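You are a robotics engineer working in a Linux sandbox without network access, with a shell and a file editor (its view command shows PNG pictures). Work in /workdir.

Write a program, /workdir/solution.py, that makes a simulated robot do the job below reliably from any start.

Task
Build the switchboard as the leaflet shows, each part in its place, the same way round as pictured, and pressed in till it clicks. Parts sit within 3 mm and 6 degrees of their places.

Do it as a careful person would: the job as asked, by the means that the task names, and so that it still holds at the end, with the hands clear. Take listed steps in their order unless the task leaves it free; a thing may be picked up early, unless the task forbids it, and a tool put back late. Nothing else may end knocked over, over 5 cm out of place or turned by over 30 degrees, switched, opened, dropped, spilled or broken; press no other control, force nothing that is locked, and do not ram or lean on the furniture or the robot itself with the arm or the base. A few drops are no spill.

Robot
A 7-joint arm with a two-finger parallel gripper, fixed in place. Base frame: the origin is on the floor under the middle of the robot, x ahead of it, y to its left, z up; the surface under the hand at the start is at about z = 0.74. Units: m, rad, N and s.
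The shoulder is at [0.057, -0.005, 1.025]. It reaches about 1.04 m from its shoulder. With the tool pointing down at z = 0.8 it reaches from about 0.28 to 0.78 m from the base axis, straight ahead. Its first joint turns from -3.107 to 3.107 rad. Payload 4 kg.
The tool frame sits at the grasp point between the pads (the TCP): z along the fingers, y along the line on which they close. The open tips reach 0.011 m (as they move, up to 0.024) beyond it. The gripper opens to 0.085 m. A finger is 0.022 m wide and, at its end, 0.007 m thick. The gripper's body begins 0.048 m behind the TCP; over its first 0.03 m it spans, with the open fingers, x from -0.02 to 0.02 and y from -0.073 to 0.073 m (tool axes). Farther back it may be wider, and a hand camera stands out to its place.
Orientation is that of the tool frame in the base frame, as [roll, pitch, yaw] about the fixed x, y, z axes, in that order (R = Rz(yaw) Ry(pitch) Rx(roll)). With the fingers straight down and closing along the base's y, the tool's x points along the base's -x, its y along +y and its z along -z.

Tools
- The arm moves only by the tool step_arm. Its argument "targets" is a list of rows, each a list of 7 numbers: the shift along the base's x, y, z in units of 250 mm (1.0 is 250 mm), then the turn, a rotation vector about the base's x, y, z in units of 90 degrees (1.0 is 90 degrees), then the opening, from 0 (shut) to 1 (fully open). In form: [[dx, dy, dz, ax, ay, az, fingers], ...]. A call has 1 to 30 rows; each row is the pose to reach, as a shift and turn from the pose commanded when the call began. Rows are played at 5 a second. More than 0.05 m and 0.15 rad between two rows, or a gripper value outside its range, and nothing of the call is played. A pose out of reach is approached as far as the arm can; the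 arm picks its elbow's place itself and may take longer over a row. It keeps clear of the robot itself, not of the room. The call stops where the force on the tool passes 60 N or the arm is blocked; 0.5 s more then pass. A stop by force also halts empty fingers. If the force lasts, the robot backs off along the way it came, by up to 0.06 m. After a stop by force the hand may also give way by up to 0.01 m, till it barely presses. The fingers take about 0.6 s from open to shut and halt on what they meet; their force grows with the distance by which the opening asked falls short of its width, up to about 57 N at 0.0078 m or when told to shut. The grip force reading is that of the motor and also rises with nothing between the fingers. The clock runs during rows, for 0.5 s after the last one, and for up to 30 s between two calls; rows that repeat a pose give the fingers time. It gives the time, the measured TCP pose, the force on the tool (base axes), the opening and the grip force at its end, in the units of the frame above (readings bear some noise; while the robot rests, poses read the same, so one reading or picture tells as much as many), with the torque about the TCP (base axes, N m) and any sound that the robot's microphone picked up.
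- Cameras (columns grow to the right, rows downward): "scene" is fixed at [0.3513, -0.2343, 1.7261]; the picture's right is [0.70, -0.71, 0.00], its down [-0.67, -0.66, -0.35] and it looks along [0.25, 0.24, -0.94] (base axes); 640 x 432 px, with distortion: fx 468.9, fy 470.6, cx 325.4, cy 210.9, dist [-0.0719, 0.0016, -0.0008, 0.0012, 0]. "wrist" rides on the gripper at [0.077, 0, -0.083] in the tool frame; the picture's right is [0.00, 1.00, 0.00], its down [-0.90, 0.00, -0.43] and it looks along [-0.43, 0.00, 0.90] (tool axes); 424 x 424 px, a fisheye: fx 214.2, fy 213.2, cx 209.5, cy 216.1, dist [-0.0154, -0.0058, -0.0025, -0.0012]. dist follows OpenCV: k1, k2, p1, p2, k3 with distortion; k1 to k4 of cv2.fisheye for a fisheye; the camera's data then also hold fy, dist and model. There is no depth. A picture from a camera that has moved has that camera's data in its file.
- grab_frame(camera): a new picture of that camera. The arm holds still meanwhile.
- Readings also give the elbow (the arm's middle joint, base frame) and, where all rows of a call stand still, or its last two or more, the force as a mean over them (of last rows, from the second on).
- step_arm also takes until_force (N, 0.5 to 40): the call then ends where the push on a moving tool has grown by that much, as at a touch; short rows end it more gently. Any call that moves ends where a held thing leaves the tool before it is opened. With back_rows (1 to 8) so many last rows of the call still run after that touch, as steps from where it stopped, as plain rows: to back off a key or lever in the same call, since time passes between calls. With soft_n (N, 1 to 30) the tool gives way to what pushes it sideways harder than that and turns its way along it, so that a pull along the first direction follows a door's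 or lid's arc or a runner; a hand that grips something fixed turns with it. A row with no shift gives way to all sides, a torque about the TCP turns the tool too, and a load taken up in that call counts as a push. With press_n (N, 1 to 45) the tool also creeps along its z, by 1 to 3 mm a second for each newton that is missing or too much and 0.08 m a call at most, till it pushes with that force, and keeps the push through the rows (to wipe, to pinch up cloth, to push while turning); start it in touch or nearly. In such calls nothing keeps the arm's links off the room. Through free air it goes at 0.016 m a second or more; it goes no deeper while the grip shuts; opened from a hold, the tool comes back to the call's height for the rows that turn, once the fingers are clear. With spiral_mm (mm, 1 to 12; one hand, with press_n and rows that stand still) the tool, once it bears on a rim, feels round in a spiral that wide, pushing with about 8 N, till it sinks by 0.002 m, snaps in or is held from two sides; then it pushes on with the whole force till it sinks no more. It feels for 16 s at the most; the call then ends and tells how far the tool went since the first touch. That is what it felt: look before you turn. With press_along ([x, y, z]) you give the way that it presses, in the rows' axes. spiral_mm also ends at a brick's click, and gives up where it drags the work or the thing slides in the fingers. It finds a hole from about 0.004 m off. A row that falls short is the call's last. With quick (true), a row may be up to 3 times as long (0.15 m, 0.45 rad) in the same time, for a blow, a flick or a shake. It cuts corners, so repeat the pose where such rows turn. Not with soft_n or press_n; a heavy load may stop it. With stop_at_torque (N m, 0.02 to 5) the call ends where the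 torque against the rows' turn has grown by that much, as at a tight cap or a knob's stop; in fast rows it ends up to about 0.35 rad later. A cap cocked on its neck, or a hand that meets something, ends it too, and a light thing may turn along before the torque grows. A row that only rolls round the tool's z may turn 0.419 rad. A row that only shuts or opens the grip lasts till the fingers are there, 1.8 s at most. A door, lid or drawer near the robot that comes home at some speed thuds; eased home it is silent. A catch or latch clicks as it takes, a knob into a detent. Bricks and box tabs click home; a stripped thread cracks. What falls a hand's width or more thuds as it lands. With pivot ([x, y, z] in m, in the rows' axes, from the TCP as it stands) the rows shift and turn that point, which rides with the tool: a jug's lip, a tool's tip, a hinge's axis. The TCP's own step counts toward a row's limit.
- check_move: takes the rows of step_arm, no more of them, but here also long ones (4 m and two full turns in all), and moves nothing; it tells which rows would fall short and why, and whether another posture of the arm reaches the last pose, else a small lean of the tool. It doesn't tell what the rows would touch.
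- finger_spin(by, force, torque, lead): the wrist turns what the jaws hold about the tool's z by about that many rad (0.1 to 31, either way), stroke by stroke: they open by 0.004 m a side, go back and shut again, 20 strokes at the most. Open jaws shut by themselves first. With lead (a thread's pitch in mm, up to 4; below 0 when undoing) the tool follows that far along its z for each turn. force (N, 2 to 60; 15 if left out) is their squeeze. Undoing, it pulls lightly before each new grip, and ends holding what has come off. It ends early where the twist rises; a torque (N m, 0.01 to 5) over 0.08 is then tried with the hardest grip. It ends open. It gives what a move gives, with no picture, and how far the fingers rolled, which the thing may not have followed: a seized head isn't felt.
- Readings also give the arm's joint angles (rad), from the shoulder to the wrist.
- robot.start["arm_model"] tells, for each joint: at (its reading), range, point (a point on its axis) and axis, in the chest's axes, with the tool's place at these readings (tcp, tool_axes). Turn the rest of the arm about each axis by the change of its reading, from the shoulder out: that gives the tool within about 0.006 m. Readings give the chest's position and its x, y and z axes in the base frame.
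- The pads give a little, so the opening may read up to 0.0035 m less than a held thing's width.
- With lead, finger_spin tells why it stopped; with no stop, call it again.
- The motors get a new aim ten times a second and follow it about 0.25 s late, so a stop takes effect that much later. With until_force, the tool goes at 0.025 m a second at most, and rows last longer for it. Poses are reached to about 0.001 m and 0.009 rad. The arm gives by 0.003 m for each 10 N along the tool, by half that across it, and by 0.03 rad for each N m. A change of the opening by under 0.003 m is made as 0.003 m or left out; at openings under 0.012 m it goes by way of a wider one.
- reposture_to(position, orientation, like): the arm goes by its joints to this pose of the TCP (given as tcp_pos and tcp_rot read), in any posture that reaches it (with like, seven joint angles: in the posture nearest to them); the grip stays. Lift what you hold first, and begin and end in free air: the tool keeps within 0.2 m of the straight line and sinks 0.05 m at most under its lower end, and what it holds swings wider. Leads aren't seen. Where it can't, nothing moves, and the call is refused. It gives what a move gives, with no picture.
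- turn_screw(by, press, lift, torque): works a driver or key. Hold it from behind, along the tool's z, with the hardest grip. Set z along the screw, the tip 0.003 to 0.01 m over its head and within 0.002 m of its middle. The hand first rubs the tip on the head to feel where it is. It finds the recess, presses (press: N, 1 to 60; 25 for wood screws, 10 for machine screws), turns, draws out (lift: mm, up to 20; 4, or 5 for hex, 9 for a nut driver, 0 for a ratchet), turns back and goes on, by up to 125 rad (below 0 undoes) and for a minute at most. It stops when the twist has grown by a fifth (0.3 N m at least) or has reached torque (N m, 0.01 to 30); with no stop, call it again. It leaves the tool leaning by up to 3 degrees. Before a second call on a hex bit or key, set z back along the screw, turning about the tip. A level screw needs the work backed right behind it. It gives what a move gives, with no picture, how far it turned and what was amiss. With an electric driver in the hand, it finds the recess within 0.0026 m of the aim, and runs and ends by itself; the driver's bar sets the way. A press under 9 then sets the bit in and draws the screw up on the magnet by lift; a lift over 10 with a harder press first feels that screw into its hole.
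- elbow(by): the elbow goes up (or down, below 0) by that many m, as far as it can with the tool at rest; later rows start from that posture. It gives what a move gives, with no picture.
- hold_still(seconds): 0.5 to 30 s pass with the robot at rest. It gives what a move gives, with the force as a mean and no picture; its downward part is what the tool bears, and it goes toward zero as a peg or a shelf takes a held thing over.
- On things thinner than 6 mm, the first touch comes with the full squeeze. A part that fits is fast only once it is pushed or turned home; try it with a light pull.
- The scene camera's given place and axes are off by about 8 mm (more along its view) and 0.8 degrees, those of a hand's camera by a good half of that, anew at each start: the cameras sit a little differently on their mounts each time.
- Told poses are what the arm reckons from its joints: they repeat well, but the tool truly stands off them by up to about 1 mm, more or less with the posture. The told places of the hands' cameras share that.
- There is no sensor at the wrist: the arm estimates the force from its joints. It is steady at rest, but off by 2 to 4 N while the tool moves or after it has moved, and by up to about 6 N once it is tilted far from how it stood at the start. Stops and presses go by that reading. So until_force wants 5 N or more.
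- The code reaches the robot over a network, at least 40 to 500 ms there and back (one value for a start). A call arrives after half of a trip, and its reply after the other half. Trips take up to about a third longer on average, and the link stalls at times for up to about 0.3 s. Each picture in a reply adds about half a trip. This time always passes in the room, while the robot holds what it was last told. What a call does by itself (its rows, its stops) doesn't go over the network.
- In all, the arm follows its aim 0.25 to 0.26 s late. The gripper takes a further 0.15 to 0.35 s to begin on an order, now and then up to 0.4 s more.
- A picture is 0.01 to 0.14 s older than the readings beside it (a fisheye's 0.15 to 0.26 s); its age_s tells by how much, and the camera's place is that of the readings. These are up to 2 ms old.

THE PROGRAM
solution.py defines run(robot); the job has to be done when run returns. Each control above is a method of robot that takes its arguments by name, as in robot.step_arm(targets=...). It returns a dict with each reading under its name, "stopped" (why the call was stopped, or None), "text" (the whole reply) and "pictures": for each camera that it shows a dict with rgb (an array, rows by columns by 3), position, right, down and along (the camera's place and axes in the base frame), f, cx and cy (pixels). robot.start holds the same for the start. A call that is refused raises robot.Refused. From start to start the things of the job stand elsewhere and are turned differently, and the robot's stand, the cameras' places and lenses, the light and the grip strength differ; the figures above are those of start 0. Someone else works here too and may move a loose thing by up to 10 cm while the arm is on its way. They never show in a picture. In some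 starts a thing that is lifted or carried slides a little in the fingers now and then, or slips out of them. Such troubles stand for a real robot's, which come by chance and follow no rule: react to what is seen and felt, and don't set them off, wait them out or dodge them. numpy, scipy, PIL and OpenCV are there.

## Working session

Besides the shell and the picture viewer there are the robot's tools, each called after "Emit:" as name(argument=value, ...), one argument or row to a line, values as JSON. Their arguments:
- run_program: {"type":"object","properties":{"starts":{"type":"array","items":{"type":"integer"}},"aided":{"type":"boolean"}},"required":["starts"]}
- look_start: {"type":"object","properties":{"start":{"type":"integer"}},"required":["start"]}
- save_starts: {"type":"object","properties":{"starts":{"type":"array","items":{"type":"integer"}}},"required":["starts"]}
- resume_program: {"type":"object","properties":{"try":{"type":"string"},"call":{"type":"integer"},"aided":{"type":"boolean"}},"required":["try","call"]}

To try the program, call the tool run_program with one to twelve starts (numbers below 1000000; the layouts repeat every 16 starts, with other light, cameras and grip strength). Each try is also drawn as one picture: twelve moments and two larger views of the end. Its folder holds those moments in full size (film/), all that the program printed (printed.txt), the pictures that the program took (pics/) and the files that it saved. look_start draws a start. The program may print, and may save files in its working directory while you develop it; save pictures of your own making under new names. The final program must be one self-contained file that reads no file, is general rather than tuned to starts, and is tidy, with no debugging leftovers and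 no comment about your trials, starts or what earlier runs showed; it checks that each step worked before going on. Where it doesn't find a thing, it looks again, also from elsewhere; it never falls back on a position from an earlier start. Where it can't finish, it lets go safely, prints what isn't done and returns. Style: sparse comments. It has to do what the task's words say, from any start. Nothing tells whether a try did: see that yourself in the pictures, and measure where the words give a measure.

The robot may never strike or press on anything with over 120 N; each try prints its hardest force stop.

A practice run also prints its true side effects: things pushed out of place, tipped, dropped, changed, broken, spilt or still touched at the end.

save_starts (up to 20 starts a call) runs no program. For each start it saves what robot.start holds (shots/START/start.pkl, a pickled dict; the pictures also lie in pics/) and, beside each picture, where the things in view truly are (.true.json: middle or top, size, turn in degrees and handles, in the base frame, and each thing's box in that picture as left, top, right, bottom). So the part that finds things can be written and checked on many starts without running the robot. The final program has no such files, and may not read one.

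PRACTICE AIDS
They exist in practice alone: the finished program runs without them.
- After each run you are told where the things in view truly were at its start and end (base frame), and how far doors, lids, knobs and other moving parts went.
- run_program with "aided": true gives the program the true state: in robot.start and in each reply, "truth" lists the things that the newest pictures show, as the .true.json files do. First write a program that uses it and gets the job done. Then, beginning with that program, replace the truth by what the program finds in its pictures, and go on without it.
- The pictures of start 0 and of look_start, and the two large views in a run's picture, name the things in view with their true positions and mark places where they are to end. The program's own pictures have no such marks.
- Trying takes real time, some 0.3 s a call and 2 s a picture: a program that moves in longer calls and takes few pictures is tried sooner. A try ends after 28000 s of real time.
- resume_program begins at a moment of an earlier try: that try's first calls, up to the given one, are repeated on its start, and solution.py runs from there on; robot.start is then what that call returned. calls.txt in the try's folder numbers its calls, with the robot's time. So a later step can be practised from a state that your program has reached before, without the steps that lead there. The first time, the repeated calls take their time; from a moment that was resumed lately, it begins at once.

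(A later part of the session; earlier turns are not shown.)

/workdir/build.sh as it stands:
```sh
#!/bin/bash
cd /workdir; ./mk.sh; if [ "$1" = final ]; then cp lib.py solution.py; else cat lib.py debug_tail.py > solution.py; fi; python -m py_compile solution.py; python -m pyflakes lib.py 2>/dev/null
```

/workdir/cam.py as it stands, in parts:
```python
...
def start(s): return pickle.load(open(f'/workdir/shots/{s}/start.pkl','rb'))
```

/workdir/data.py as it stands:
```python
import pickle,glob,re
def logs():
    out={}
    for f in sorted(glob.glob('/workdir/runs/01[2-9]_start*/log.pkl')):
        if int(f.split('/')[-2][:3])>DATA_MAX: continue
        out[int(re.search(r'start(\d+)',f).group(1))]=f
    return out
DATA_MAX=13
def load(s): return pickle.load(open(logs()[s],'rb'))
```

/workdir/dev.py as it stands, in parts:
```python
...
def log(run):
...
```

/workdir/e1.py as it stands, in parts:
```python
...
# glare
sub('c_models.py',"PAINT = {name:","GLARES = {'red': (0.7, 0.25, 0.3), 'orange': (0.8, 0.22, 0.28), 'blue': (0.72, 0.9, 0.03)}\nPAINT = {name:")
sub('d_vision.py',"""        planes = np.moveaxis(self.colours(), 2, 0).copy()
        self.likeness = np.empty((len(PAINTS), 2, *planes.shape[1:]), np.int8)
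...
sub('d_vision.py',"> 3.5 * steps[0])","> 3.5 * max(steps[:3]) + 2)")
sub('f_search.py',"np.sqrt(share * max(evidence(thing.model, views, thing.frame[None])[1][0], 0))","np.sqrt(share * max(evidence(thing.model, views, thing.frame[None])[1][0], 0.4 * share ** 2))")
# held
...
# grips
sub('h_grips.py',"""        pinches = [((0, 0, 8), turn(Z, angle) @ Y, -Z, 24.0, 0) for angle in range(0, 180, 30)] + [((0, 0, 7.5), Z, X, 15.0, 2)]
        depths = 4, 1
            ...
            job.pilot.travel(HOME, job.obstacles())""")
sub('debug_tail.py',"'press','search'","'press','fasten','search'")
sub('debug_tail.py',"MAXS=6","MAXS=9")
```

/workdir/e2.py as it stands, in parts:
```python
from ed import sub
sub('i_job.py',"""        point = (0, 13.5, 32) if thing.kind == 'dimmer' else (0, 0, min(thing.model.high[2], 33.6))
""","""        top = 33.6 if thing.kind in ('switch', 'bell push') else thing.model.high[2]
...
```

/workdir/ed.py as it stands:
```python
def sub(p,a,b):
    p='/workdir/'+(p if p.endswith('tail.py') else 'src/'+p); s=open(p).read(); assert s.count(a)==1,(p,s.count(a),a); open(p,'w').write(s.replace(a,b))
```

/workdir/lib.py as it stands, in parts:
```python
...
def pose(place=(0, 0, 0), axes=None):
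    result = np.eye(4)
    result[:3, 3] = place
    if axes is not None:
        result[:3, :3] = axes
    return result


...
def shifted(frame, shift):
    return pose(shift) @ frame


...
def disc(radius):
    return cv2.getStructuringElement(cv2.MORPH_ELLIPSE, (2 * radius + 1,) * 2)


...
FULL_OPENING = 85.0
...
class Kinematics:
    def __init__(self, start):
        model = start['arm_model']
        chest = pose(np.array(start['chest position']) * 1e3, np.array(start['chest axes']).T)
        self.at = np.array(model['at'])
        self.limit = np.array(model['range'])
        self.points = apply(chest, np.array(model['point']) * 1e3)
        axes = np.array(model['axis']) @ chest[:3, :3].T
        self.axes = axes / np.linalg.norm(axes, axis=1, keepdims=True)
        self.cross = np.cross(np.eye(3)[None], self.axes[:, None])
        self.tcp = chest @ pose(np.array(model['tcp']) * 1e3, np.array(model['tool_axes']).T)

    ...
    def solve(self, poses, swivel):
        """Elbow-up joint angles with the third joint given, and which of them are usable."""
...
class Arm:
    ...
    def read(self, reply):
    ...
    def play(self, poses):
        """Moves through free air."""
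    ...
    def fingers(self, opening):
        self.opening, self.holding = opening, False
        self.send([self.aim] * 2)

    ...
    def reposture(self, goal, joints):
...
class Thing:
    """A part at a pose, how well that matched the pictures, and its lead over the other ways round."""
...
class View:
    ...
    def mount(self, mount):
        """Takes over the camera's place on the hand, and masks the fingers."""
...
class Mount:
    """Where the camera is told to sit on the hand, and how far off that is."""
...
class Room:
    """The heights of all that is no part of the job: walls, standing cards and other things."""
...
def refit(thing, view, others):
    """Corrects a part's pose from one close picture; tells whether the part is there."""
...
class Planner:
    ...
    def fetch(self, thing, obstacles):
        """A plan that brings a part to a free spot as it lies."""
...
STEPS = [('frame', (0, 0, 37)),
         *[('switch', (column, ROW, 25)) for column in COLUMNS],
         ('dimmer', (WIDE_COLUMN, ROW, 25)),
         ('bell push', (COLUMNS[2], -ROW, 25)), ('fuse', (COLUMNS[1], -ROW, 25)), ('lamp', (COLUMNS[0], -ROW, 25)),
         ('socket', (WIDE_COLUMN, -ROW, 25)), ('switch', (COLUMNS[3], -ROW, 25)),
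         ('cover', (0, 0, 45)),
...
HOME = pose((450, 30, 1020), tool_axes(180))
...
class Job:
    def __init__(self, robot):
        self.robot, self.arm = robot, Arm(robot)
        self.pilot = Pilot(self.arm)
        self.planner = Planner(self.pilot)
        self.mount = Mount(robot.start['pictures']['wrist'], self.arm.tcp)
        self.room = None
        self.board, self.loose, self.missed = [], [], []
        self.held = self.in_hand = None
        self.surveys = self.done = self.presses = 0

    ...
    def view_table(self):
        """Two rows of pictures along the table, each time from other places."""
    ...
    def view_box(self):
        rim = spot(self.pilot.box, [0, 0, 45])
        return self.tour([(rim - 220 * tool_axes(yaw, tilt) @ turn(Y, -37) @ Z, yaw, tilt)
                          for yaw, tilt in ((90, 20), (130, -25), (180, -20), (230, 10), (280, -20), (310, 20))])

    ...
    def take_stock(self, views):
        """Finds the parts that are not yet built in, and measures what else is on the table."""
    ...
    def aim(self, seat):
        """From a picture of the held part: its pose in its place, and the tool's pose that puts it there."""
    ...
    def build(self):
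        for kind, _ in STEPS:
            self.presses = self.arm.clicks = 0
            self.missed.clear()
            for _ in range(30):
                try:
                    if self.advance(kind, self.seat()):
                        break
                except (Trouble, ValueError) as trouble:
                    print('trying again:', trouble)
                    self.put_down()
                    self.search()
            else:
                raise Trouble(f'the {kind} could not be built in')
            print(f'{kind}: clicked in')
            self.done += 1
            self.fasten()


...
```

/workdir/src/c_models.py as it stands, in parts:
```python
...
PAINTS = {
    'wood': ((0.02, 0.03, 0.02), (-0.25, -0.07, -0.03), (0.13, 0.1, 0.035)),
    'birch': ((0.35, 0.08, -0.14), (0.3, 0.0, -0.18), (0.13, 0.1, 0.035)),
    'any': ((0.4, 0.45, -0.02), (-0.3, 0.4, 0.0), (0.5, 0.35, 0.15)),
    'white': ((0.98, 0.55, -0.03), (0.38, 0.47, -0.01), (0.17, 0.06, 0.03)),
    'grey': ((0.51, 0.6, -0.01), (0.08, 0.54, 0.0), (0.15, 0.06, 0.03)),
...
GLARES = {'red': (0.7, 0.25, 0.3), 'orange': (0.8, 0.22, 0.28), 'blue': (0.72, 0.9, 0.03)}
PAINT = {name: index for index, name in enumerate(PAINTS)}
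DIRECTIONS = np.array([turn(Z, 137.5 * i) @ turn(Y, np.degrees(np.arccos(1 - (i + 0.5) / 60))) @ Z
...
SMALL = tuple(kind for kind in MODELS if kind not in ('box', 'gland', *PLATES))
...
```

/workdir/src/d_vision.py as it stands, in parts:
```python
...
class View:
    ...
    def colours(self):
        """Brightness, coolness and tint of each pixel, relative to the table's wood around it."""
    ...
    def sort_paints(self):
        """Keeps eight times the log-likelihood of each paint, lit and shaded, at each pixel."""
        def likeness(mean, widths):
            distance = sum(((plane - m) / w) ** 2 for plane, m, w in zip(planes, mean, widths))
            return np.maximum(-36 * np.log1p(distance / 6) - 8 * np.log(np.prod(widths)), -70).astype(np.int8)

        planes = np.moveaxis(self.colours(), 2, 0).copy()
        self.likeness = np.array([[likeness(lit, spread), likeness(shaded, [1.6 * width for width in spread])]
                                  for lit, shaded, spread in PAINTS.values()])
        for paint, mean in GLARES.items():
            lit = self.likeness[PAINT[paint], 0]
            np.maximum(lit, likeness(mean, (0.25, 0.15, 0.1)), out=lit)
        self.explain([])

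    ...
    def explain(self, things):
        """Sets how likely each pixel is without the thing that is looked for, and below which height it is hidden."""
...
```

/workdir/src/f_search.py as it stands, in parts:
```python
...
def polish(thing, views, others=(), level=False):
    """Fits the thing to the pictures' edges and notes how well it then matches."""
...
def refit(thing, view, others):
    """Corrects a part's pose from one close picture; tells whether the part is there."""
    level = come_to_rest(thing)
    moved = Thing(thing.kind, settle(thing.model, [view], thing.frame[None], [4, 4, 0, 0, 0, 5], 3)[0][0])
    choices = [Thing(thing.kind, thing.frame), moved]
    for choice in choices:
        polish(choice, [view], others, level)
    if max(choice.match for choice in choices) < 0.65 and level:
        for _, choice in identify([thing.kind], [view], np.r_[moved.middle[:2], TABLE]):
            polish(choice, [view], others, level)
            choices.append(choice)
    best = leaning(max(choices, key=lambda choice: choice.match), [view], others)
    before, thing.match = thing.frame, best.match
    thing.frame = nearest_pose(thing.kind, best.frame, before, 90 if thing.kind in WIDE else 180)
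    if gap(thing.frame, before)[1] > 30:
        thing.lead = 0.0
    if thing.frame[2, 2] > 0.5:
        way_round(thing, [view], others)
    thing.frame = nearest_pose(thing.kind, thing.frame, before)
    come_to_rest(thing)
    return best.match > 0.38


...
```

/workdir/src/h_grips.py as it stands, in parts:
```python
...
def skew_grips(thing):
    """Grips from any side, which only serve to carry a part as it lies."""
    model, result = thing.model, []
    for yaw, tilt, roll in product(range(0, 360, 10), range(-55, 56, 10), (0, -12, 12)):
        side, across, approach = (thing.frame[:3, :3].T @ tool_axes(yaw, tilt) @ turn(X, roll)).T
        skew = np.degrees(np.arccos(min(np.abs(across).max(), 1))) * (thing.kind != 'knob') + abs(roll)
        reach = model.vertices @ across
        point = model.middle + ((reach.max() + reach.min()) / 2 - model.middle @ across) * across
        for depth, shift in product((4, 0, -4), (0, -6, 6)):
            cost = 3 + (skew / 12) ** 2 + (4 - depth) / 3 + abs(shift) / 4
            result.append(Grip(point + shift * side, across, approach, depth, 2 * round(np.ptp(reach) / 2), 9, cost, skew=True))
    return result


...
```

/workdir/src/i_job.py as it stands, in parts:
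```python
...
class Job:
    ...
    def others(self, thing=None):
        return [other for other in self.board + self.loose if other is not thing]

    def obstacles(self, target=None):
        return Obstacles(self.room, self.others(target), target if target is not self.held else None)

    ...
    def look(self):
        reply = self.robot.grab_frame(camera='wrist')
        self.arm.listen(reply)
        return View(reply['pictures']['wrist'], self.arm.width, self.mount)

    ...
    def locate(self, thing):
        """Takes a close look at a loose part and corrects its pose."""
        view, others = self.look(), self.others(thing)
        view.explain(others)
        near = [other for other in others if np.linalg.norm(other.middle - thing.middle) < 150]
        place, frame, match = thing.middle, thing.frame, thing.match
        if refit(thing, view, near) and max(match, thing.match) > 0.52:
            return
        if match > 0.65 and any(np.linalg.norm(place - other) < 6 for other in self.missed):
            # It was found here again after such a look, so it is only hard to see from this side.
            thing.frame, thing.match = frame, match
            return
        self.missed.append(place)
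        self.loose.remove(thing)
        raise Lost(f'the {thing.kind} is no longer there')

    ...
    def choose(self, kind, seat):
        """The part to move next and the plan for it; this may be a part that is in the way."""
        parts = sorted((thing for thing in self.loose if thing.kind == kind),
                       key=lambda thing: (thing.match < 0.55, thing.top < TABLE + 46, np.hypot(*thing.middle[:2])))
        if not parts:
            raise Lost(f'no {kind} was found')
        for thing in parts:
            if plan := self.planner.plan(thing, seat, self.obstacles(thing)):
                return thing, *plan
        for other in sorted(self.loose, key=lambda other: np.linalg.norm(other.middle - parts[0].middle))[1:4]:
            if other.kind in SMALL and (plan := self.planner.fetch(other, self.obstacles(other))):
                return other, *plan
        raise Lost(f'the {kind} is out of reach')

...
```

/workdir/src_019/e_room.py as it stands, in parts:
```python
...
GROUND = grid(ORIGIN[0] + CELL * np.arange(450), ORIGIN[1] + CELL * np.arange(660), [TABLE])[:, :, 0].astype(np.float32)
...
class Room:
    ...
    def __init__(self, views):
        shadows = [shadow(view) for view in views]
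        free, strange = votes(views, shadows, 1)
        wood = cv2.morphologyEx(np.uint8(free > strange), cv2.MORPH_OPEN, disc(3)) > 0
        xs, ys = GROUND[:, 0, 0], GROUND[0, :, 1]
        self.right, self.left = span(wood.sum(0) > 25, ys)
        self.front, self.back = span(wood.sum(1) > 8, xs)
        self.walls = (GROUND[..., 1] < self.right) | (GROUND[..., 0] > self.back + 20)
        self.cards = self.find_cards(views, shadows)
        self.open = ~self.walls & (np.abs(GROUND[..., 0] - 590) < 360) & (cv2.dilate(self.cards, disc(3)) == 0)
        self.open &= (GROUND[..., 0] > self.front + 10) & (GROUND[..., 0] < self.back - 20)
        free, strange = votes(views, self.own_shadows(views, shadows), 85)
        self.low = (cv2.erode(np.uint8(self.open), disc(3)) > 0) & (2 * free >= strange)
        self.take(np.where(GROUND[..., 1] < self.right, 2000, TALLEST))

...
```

View /workdir/v/a.png

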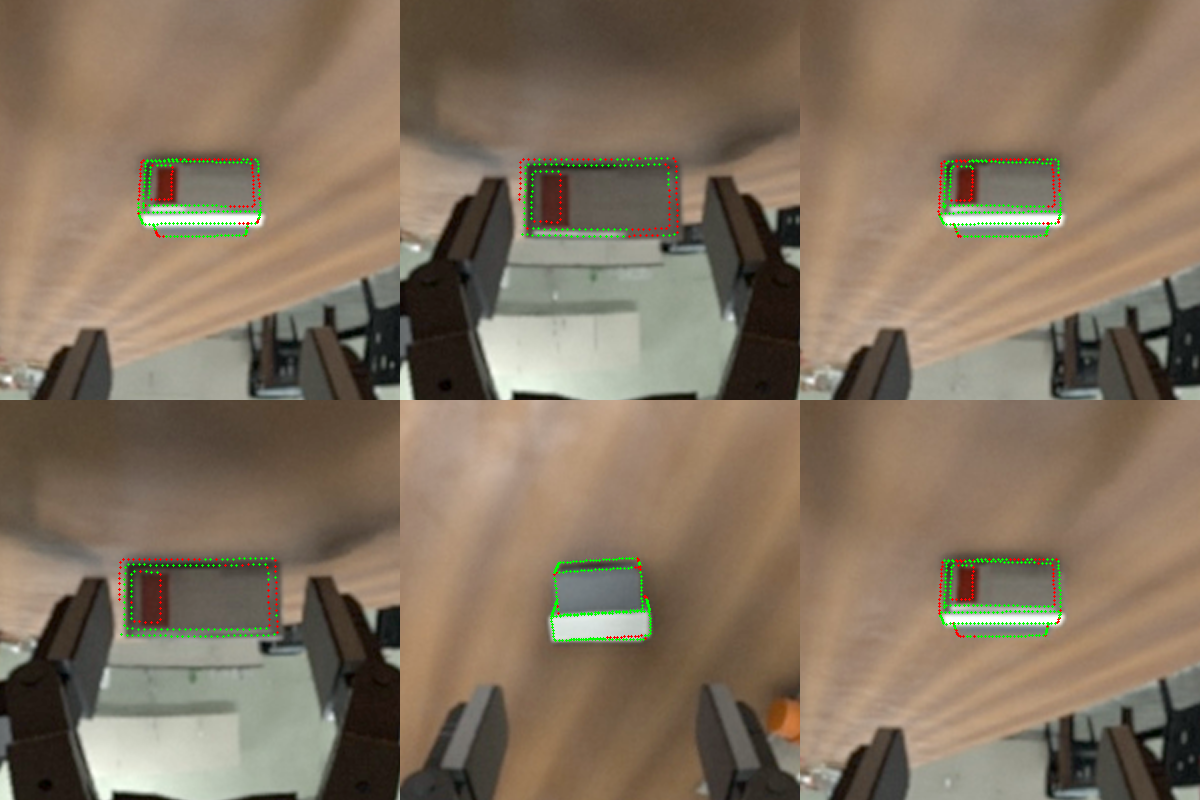

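```bash
cd /workdir; export OMP_NUM_THREADS=1 OPENBLAS_NUM_THREADS=1; bash tf.sh > /tmp/tf_before.txt; cat > /tmp/e.py <<'EOF'
from ed import sub
sub('d_vision.py', """        planes = np.moveaxis(self.colours(), 2, 0).copy()
        self.likeness = np.array([[likeness(lit, spread), likeness(shaded, [1.6 * width for width in spread])]
                                  for lit, shaded, spread in PAINTS.values()])""",
"""        def deepened(brightness, coolness, tint):
            \"\"\"A face in deep shade is darker, and warmer from the wood's light.\"\"\"
            depth = np.clip(brightness - planes[0], 0, 0.35)
            return brightness - depth, coolness - 0.3 * depth * (coolness > 0.3), tint

        planes = np.moveaxis(self.colours(), 2, 0).copy()
        self.likeness = np.array([[likeness(lit, spread), likeness(deepened(*shaded) if paint in PART_PAINTS else shaded, [1.6 * width for width in spread])]
                                  for paint, (lit, shaded, spread) in PAINTS.items()])""")
sub('c_models.py', "PAINT = {name", "PART_PAINTS = 'white', 'grey', 'body', 'blue', 'red'\nPAINT = {name")
sub('f_search.py', """            polish(choice, [view], others, level)
            choices.append(choice)""", """            choice.match = polish(choice, [view], others, level) - 0.1
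            choices.append(choice)""")
sub('h_grips.py', "(4 - depth) / 3 + abs(shift) / 4", "(4 - depth) ** 2 / 12 + abs(shift) / 4")
EOF
python /tmp/e.py; ./mk.sh; python t_refit.py 026_start23 026_start36 026_start19 026_start27 > /tmp/r1b.txt & python t_refit.py 026_start37 026_start42 026_start46 026_start47 > /tmp/r2b.txt; wait; cat /tmp/r1b.txt /tmp/r2b.txt; cat /tmp/tf_before.txt; bash tf.sh
```

```text
026_start23 88 80 74 76 72 [37 switch m0.82 d3.3 tilt 86/85 0.0s] 81 66 77 70 71 69 75 69 71 60 75 49 73 64 76 61 84 73 70 [75 switch m0.67 d3.7 tilt 86/85 0.0s] 64 81 65 78 64 [126 switch m0.76 d3.7 tilt 86/85 0.0s] 63 [143 switch m0.80 d3.2 tilt 86/85 0.0s] 69 64 [146 switch m0.36 d2.4 tilt 86/85 0.1s] 66 [163 switch m0.80 d3.0 tilt 86/85 0.0s] 80 74 76 84 73 64 81 89 78 94 69 94 67 76 63 65 75 [199 fuse m0.73 d3.4 tilt 86/85 0.0s] [200 fuse m0.90 d3.7 tilt 86/85 0.0s] 93 83 72 71 64 84 79 71 89 83 64 75 66 62 [218 switch m0.76 d3.4 tilt 86/85 0.0s] 64 78
026_start36 90 91 78 75 74 69 75 51 74 75 78 93 81 72 80 78 77 92 83 72 76 62 73 61 51 78 71 74 73 78 59 84 75 94 73 75 69 75 78 91 96 90 82 77 72 76 94 78 76 92 82 [77 switch m0.00 d200.6 tilt 86/85 0.1s] 86 69 [110 switch m0.44 d331.6 tilt 47/0 0.2s] 88 65 [203 switch m0.44 d332.2 tilt 47/0 0.2s]
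026_start19 92 91 81 91 84 75 84 79 89 85 87 73 87 87 76 74 79 64 97 85 [43 bell push m0.89 d4.4 tilt 86/85 0.0s] [44 bell push m0.91 d3.1 tilt 86/85 0.0s] [45 bell push m0.87 d3.2 tilt 86/85 0.0s] 73 79 82 79 84 82 69 79 75 82 75 74 75 90 87 79 97 72 79 78 81 94 84 78 89 73 91 69 69 [79 switch m0.66 d3.4 tilt 86/85 0.1s] 87 68 71 81 82 51 73 72 86 87 75 88 75
026_start27 93 87 79 80 78 76 80 65 86 63 74 72 82 64 87 71 75 69 81 61 82 77 80 78 77 74 81 62 94 82 82 78 78 80 82 66 80 80 77 [63 lamp m0.71 d3.7 tilt 86/85 0.0s] [64 lamp m0.80 d3.5 tilt 86/85 0.0s] 92 81 74 91 82 80 80 79 73 79 52 57 74 87 [84 knob m0.71 d3.6 tilt 0/0 0.0s] 92 81
026_start37 85 86 84 73 73 75 75 73 68 69 62 75 74 75 64 72 75 71 65 67 47 89 87 65 72 67 64 59 80 62 87 92 76 78 71 74 73 83 72 70 84 83 [83 switch m0.70 d3.3 tilt 86/85 0.0s] [84 switch m0.72 d3.4 tilt 86/85 0.0s] 65 65 65 74 65 46 60 56 68 39 80
026_start42 93 90 72 67 78 77 56 77 [25 switch m0.65 d4.5 tilt 86/85 0.1s] 79 67 79 76 78 [32 switch m0.64 d3.1 tilt 86/85 0.1s] 80 66 75 75 75 67 78 70 88 82 72 [46 switch m0.68 d3.5 tilt 86/85 0.1s] 80 69 85 90 [52 dimmer m0.63 d3.5 tilt 86/0 0.1s] 78 88 90 83 82 76 81 72 74 82 92 89 82 88 77 94 81 75 91 82 83 80 80 75 71 83 [84 switch m0.52 d3.4 tilt 0/0 0.1s] 79 88 79 [90 knob m0.55 d3.1 tilt 0/0 0.1s] 53 85
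026_start46 91 89 77 85 77 71 80 60 83 82 77 78 88 86 75 74 73 56 86 87 81 92 81 74 78 79 79 78 76 76 79 70 93 88 76 76 75 85 80 81 77 74 74 71 86 94 97 76 64 79 77 89 74 83 92 86 91 92 78 77 80 70 83 91 71 40 86 68
026_start47 93 91 86 71 76 73 83 77 80 81 79 72 81 72 83 86 78 52 87 88 73 69 84 61 70 81 80 81 65 85 62 95 81 81 77 72 69 81 83 82 89 86 68 93 86 81 88 84 66 63 64 81 69 85 79
16 t 2 1 16 box [(0.88, 0)] 91 81 87 85 85 80 80 80 77 77 72 71 57 MISS []
42 t 2 2 19 box [(0.91, 1)] 91 82 90 87 86 82 82 [dimmer [709 175] 81 tilt 1 yaw -140 ~fan dimmer module 1 0 130.0] 81 80 77 73 72 MISS [('fan dimmer module', [0.711, 0.175, 0.761])]
17 t 3 3 18 box [(0.87, 0)] 82 82 82 82 80 78 77 76 75 74 72 71 66 [socket [582 444] 47 tilt 0 yaw -89] MISS []
19 t 2 2 20 box [(0.93, 0)] 94 93 90 88 88 86 86 84 82 82 82 76 69 [socket [582 445] 49 tilt 1 yaw -88] MISS []
27 t 2 3 21 box [(0.93, 0)] 93 80 92 90 88 86 86 85 83 83 81 81 74 MISS []
34 t 3 3 21 box [(0.79, 4)] 87 78 81 81 80 80 77 74 74 73 73 63 58 MISS []
37 t 3 3 23 box [(0.83, 0)] 85 80 78 74 73 73 72 69 67 67 65 63 51 MISS []
23 t 2 2 19 box [(0.88, 0)] 91 73 85 83 83 82 77 77 75 75 74 68 53 [socket [582 444] 46 tilt 0 yaw -89] MISS []
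25 t 2 1 18 box [(0.91, 0)] 92 85 88 87 86 85 83 83 81 81 78 72 67 MISS []
29 t 3 3 20 box [(0.93, 0)] 91 91 87 84 84 82 81 81 80 80 76 74 73 [socket [583 444] 49 tilt 1 yaw -90] [dimmer [505 503] 43 tilt 0 yaw -180] MISS []
36 t 2 2 17 box [(0.9, 0)] 87 87 84 82 82 82 78 77 77 75 75 74 58 MISS []
38 t 3 2 22 box [(0.9, 0)] 90 88 [dimmer [ 709 -244] 86 tilt 1 yaw 177 ~fan dimmer module 1 0 87.0] 84 82 81 80 79 78 78 77 76 70 [socket [582 444] 46 tilt 1 yaw -89] MISS [('fan dimmer module', [0.71, -0.245, 0.761])]
40 t 3 3 21 box [(0.92, 0)] 92 90 88 87 86 86 86 84 82 82 79 73 68 MISS []
44 t 3 2 22 box [(0.92, 1)] 88 87 90 89 85 85 84 83 82 82 80 78 73 [socket [583 444] 48 tilt 0 yaw -90] MISS []
47 t 3 3 19 box [(0.9, 0)] 92 92 88 88 87 87 87 86 85 85 83 82 72 MISS []
16 t 2 1 18 box [(0.88, 0)] 91 81 87 86 85 80 80 78 77 76 73 70 57 MISS []
42 t 2 2 19 box [(0.91, 1)] 91 82 90 88 86 84 82 [dimmer [709 175] 82 tilt 1 yaw 40 ~fan dimmer module 1 0 130.0] 81 80 78 73 72 MISS [('fan dimmer module', [0.711, 0.175, 0.761])]
17 t 2 2 20 box [(0.87, 0)] 82 82 82 82 80 78 77 77 75 74 72 71 66 [socket [582 444] 47 tilt 0 yaw -89] MISS []
19 t 2 1 15 box [(0.93, 0)] 94 93 90 88 88 87 86 85 83 82 82 75 69 [socket [582 445] 49 tilt 1 yaw -88] MISS []
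27 t 2 2 14 box [(0.93, 0)] 93 80 92 90 88 86 86 86 83 83 82 81 74 MISS []
34 t 2 2 12 box [(0.79, 4)] 87 78 82 81 81 80 77 74 74 74 73 63 58 MISS []
37 t 2 1 13 box [(0.83, 0)] 85 80 79 74 73 73 72 69 67 67 65 63 51 MISS []
23 t 2 2 16 box [(0.88, 0)] 91 73 86 83 82 79 78 77 76 75 74 68 53 [socket [582 444] 46 tilt 0 yaw -89] MISS []
25 t 2 1 18 box [(0.91, 0)] 92 85 89 87 86 85 83 81 81 80 78 72 67 MISS []
29 t 2 2 18 box [(0.93, 0)] 91 91 87 85 84 82 82 82 81 80 76 74 73 [socket [505 443] 44 tilt 0 yaw 89] [dimmer [505 503] 41 tilt 0 yaw 1] MISS []
36 t 2 2 19 box [(0.9, 0)] 87 87 83 82 82 [dimmer [ 700 -322] 82 tilt 1 yaw -159 ~fan dimmer module 1 0 -69.0] 78 78 76 75 75 74 58 [socket [581 444] 46 tilt 0 yaw -89] MISS [('fan dimmer module', [0.7, -0.323, 0.761])]
38 t 2 2 13 box [(0.9, 0)] 90 88 [dimmer [ 709 -244] 86 tilt 1 yaw 177 ~fan dimmer module 1 0 87.0] 84 82 82 81 79 79 78 78 76 70 [socket [582 444] 46 tilt 1 yaw -89] MISS [('fan dimmer module', [0.71, -0.245, 0.761])]
40 t 2 1 12 box [(0.92, 0)] 92 90 88 87 86 86 86 85 83 83 79 73 68 MISS []
44 t 2 1 13 box [(0.92, 1)] 88 87 91 90 85 85 85 83 82 81 80 79 73 [socket [583 444] 49 tilt 1 yaw -89] [dimmer [522 466] 38 tilt 0 yaw -130] MISS []
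47 t 2 2 12 box [(0.9, 0)] 92 92 90 88 88 88 86 85 85 84 83 82 72 MISS []
```

```bash
cd /workdir; export OMP_NUM_THREADS=1 OPENBLAS_NUM_THREADS=1; cat > /tmp/e.py <<'EOF'
from ed import sub
sub('d_vision.py', """        def deepened(brightness, coolness, tint):
            \"\"\"A face in deep shade is darker, and warmer from the wood's light.\"\"\"
            depth = np.clip(brightness - planes[0], 0, 0.35)
            return brightness - depth, coolness - 0.3 * depth * (coolness > 0.3), tint

        planes = np.moveaxis(self.colours(), 2, 0).copy()
        self.likeness = np.array([[likeness(lit, spread), likeness(deepened(*shaded) if paint in PART_PAINTS else shaded, [1.6 * width for width in spread])]
                                  for paint, (lit, shaded, spread) in PAINTS.items()])""",
"""        def in_shade(paint):
            _, (brightness, coolness, tint), spread = PAINTS[paint]
            # Deep shade is darker still, and warmer from the light that the wood throws back.
            depth = np.clip(brightness - planes[0], 0, 0.35) if paint in MODULE_PAINTS else 0
            return likeness((brightness - depth, coolness - 0.3 * depth * (coolness > 0), tint), [1.6 * width for width in spread])

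        planes = np.moveaxis(self.colours(), 2, 0).copy()
        self.likeness = np.array([[likeness(lit, spread), in_shade(paint)] for paint, (lit, _, spread) in PAINTS.items()])""")
sub('c_models.py', "PART_PAINTS", "MODULE_PAINTS")
sub('e_room.py', """        self.open = ~self.walls & (np.abs(GROUND[..., 0] - 590) < 360) & (cv2.dilate(self.cards, disc(3)) == 0)
        self.open &= (GROUND[..., 0] > self.front + 10) & (GROUND[..., 0] < self.back - 20)""",
"""        self.open = ~self.walls & (cv2.dilate(self.cards, disc(3)) == 0)
        self.open &= (GROUND[..., 0] > self.front + 14) & (GROUND[..., 0] < self.back - 10)""")
sub('i_job.py', """        if refit(thing, view, near) and max(match, thing.match) > 0.52:
            return""", """        if refit(thing, view, near) and max(match, thing.match) > 0.52:
            thing.match = max(match, thing.match)
            return""")
sub('i_job.py', """        for other in sorted(self.loose, key=lambda other: np.linalg.norm(other.middle - parts[0].middle))[1:4]:
            if other.kind in SMALL and (plan := self.planner.fetch(other, self.obstacles(other))):
                return other, *plan""", """        for other in self.neighbours(parts[0]):
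            if other in self.loose and other.kind in SMALL and (plan := self.planner.fetch(other, self.obstacles(other))):
                return other, *plan""")
sub('i_job.py', """    def obstacles(self, target=None):""", """    def neighbours(self, thing):
        distances = {other: np.linalg.norm(other.middle - thing.middle) for other in self.others(thing)}
        return [other for other in sorted(distances, key=distances.get) if distances[other] < 150]

    def obstacles(self, target=None):""")
sub('i_job.py', """        view, others = self.look(), self.others(thing)
        view.explain(others)
        near = [other for other in others if np.linalg.norm(other.middle - thing.middle) < 150]
        place, frame, match = thing.middle, thing.frame, thing.match
        if refit(thing, view, near) and""", """        view = self.look()
        view.explain(self.others(thing))
        place, frame, match = thing.middle, thing.frame, thing.match
        if refit(thing, view, self.neighbours(thing)) and""")
EOF
python /tmp/e.py; ./mk.sh; python t_s.py 026_start36 36 78 93 10 968 -302 751
```

```text
8.844680786132812
cover [ 548. -341.  755.] [-0. -0.  1.] 0.78
switch [ 967. -313.  761.] [0.   0.99 0.16] 0.78
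knob [ 859. -371.  748.] [0. 0. 1.] 0.59
196.0 1002.0 -460.0 718.0
```

View /workdir/v/a.png

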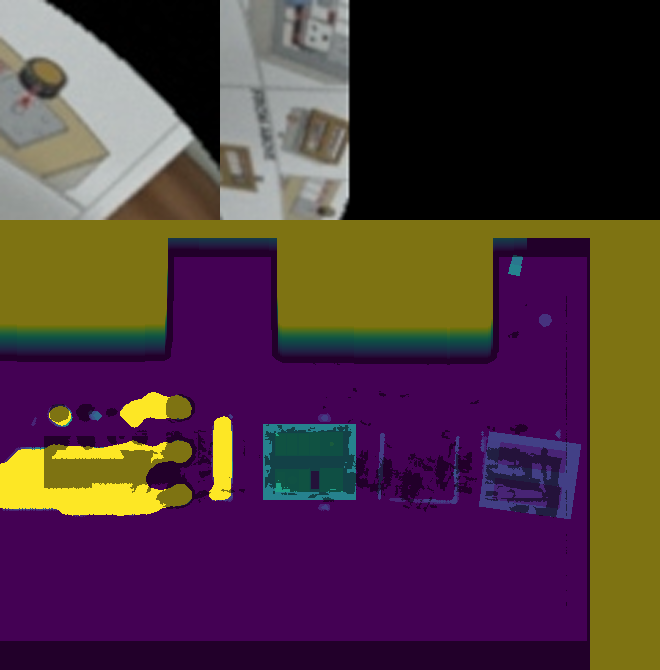

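```bash
cd /workdir; cat > mk_resume.py <<'EOF'
"""usage: mk_resume.py RUN done  -> solution.py that takes up the job with so many parts built in"""
from dev import *
import sys
run,done=sys.argv[1],int(sys.argv[2]); P,R=log(run)
err=P[max(P)]['error']; box=R[0]['others'][0][1]
src=open('lib.py').read()+f'''
def _prepare(self):
    self.arm.fingers(self.arm.width+0.0) if False else None
    self.arm.play([shifted(self.arm.aim, Z*(980-self.arm.aim[2,3]))])
    self.arm.fingers(FULL_OPENING)
    self.arm.reposture(HOME, self.arm.kinematics.solve(HOME[None], 0.0)[0][0])
    self.mount.error=np.array({err.tolist()}); self.mount.doubt=4
    views=[self.look()]; self.room=Room(views)
    box=Thing('box',np.array({box.tolist()})); self.pilot.box=box.frame
    views+=self.view_table(); self.room=Room(views); views+=self.view_box(); self.room=Room(views)
    self.board=[box]+[Thing(k,box.frame@pose(p)) for k,p in STEPS[:{done}]]
    self.done=self.arm.catches={done}
    self.take_stock(views)
Job.prepare=_prepare
'''
src=src.replace("for kind, _ in STEPS:","for kind, _ in STEPS[self.done:]:")
src=src.replace("self.mount = Mount(robot.start['pictures']['wrist'], self.arm.tcp)","self.mount = Mount(robot.grab_frame(camera='wrist')['pictures']['wrist'], self.arm.tcp)")
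src=src.replace("model = start['arm_model']",f"model = start.get('arm_model') or {__import__('cam').start(int(run.split('start')[1]))['arm_model']!r}")
open('solution.py','w').write(src+open('debug_tail.py').read())
EOF
python mk_resume.py 026_start36 10; python -m py_compile solution.py; grep -nE " (89[0-9]|90[0-9])\.[0-9] s" runs/026_start36/calls.txt
```

```text
487:487 891.0 s step_arm
488:488 892.2 s step_arm
489:489 893.3 s step_arm
490:490 896.4 s step_arm
491:491 900.4 s step_arm
492:492 900.5 s grab_frame
493:493 903.5 s step_arm
494:494 904.8 s step_arm
495:495 904.9 s grab_frame
496:496 907.3 s step_arm
497:497 907.4 s grab_frame
498:498 909.8 s step_arm
499:499 909.9 s grab_frame
```

Emit:
resume_program(
  try="026_start36",
  call=492,
  aided=true,
)

```text
start 36: the program ran to its end; ended at 1510 s after 326 calls; force stops 2, the hardest at 60 N; side effects: none; picture: runs/028_start36/film.png
truly, at the start (base frame, m): module frame middle [0.539, -0.11, 0.754], turned 66.0 degrees; light switch module middle [0.674, 0.207, 0.751], turned 24.0 degrees; light switch module middle [0.791, 0.255, 0.751], turned -131.0 degrees; light switch module middle [0.724, -0.079, 0.751], turned 51.0 degrees; light switch module middle [0.697, -0.204, 0.751], turned 82.0 degrees; fan dimmer module middle [0.7, -0.323, 0.761], turned -69.0 degrees; pilot lamp module middle [0.716, 0.137, 0.751], turned -15.0 degrees; fuse module middle [0.715, 0.068, 0.751], turned -78.0 degrees; bell push module middle [0.742, -0.143, 0.757], turned -96.0 degrees; light switch module middle [0.877, -0.303, 0.751], turned -13.0 degrees; socket module middle [0.693, -0.007, 0.756], turned -111.0 degrees; dimmer knob middle [0.857, -0.371, 0.747], turned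 -179.0 degrees; cover plate middle [0.548, -0.341, 0.754], turned 82.0 degrees; plate rest middle [0.563, -0.118, 0.745], turned -93.0 degrees; inlet elbow middle [0.517, 0.282, 0.77], turned -90.0 degrees; filter spout middle [0.623, 0.273, 0.828], turned -90.0 degrees
truly, at the end (base frame, m): module frame middle [0.575, 0.1, 0.781], turned -90.0 degrees; light switch module middle [0.611, 0.089, 0.783], turned -90.0 degrees; light switch module middle [0.611, 0.111, 0.783], turned -90.0 degrees; light switch module middle [0.611, 0.134, 0.783], turned -90.0 degrees; light switch module middle [0.611, 0.156, 0.783], turned -90.0 degrees; fan dimmer module middle [0.611, 0.055, 0.786], turned -90.0 degrees; pilot lamp module middle [0.539, 0.156, 0.782], turned 90.0 degrees; fuse module middle [0.539, 0.134, 0.782], turned 90.0 degrees; bell push module middle [0.539, 0.111, 0.783], turned -90.0 degrees; light switch module middle [0.968, -0.302, 0.751], turned -15.0 degrees; socket module middle [0.539, 0.055, 0.781], turned -90.0 degrees; dimmer knob middle [0.857, -0.371, 0.747], turned -179.0 degrees; cover plate middle [0.548, -0.341, 0.754], turned 82.0 degrees; inlet elbow middle [0.517, 0.282, 0.77], turned -90.0 degrees; filter spout middle [0.623, 0.273, 0.828], turned -90.0 degrees; fitting stand middle [0.585, 0.273, 0.752], turned -90.0 degrees
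trying again: the switch is out of reach
trying again: the switch is out of reach
trying again: the switch is out of reach
trying again: the switch is out of reach
trying again: the switch is no longer there
trying again: the switch is no longer there
trying again: the switch is out of reach
trying again: the switch is out of reach
trying again: the switch is no longer there
trying again: the switch is out of reach
too many searches
robot 1510s real 514s cpu 137s pics 153 rss 339
```

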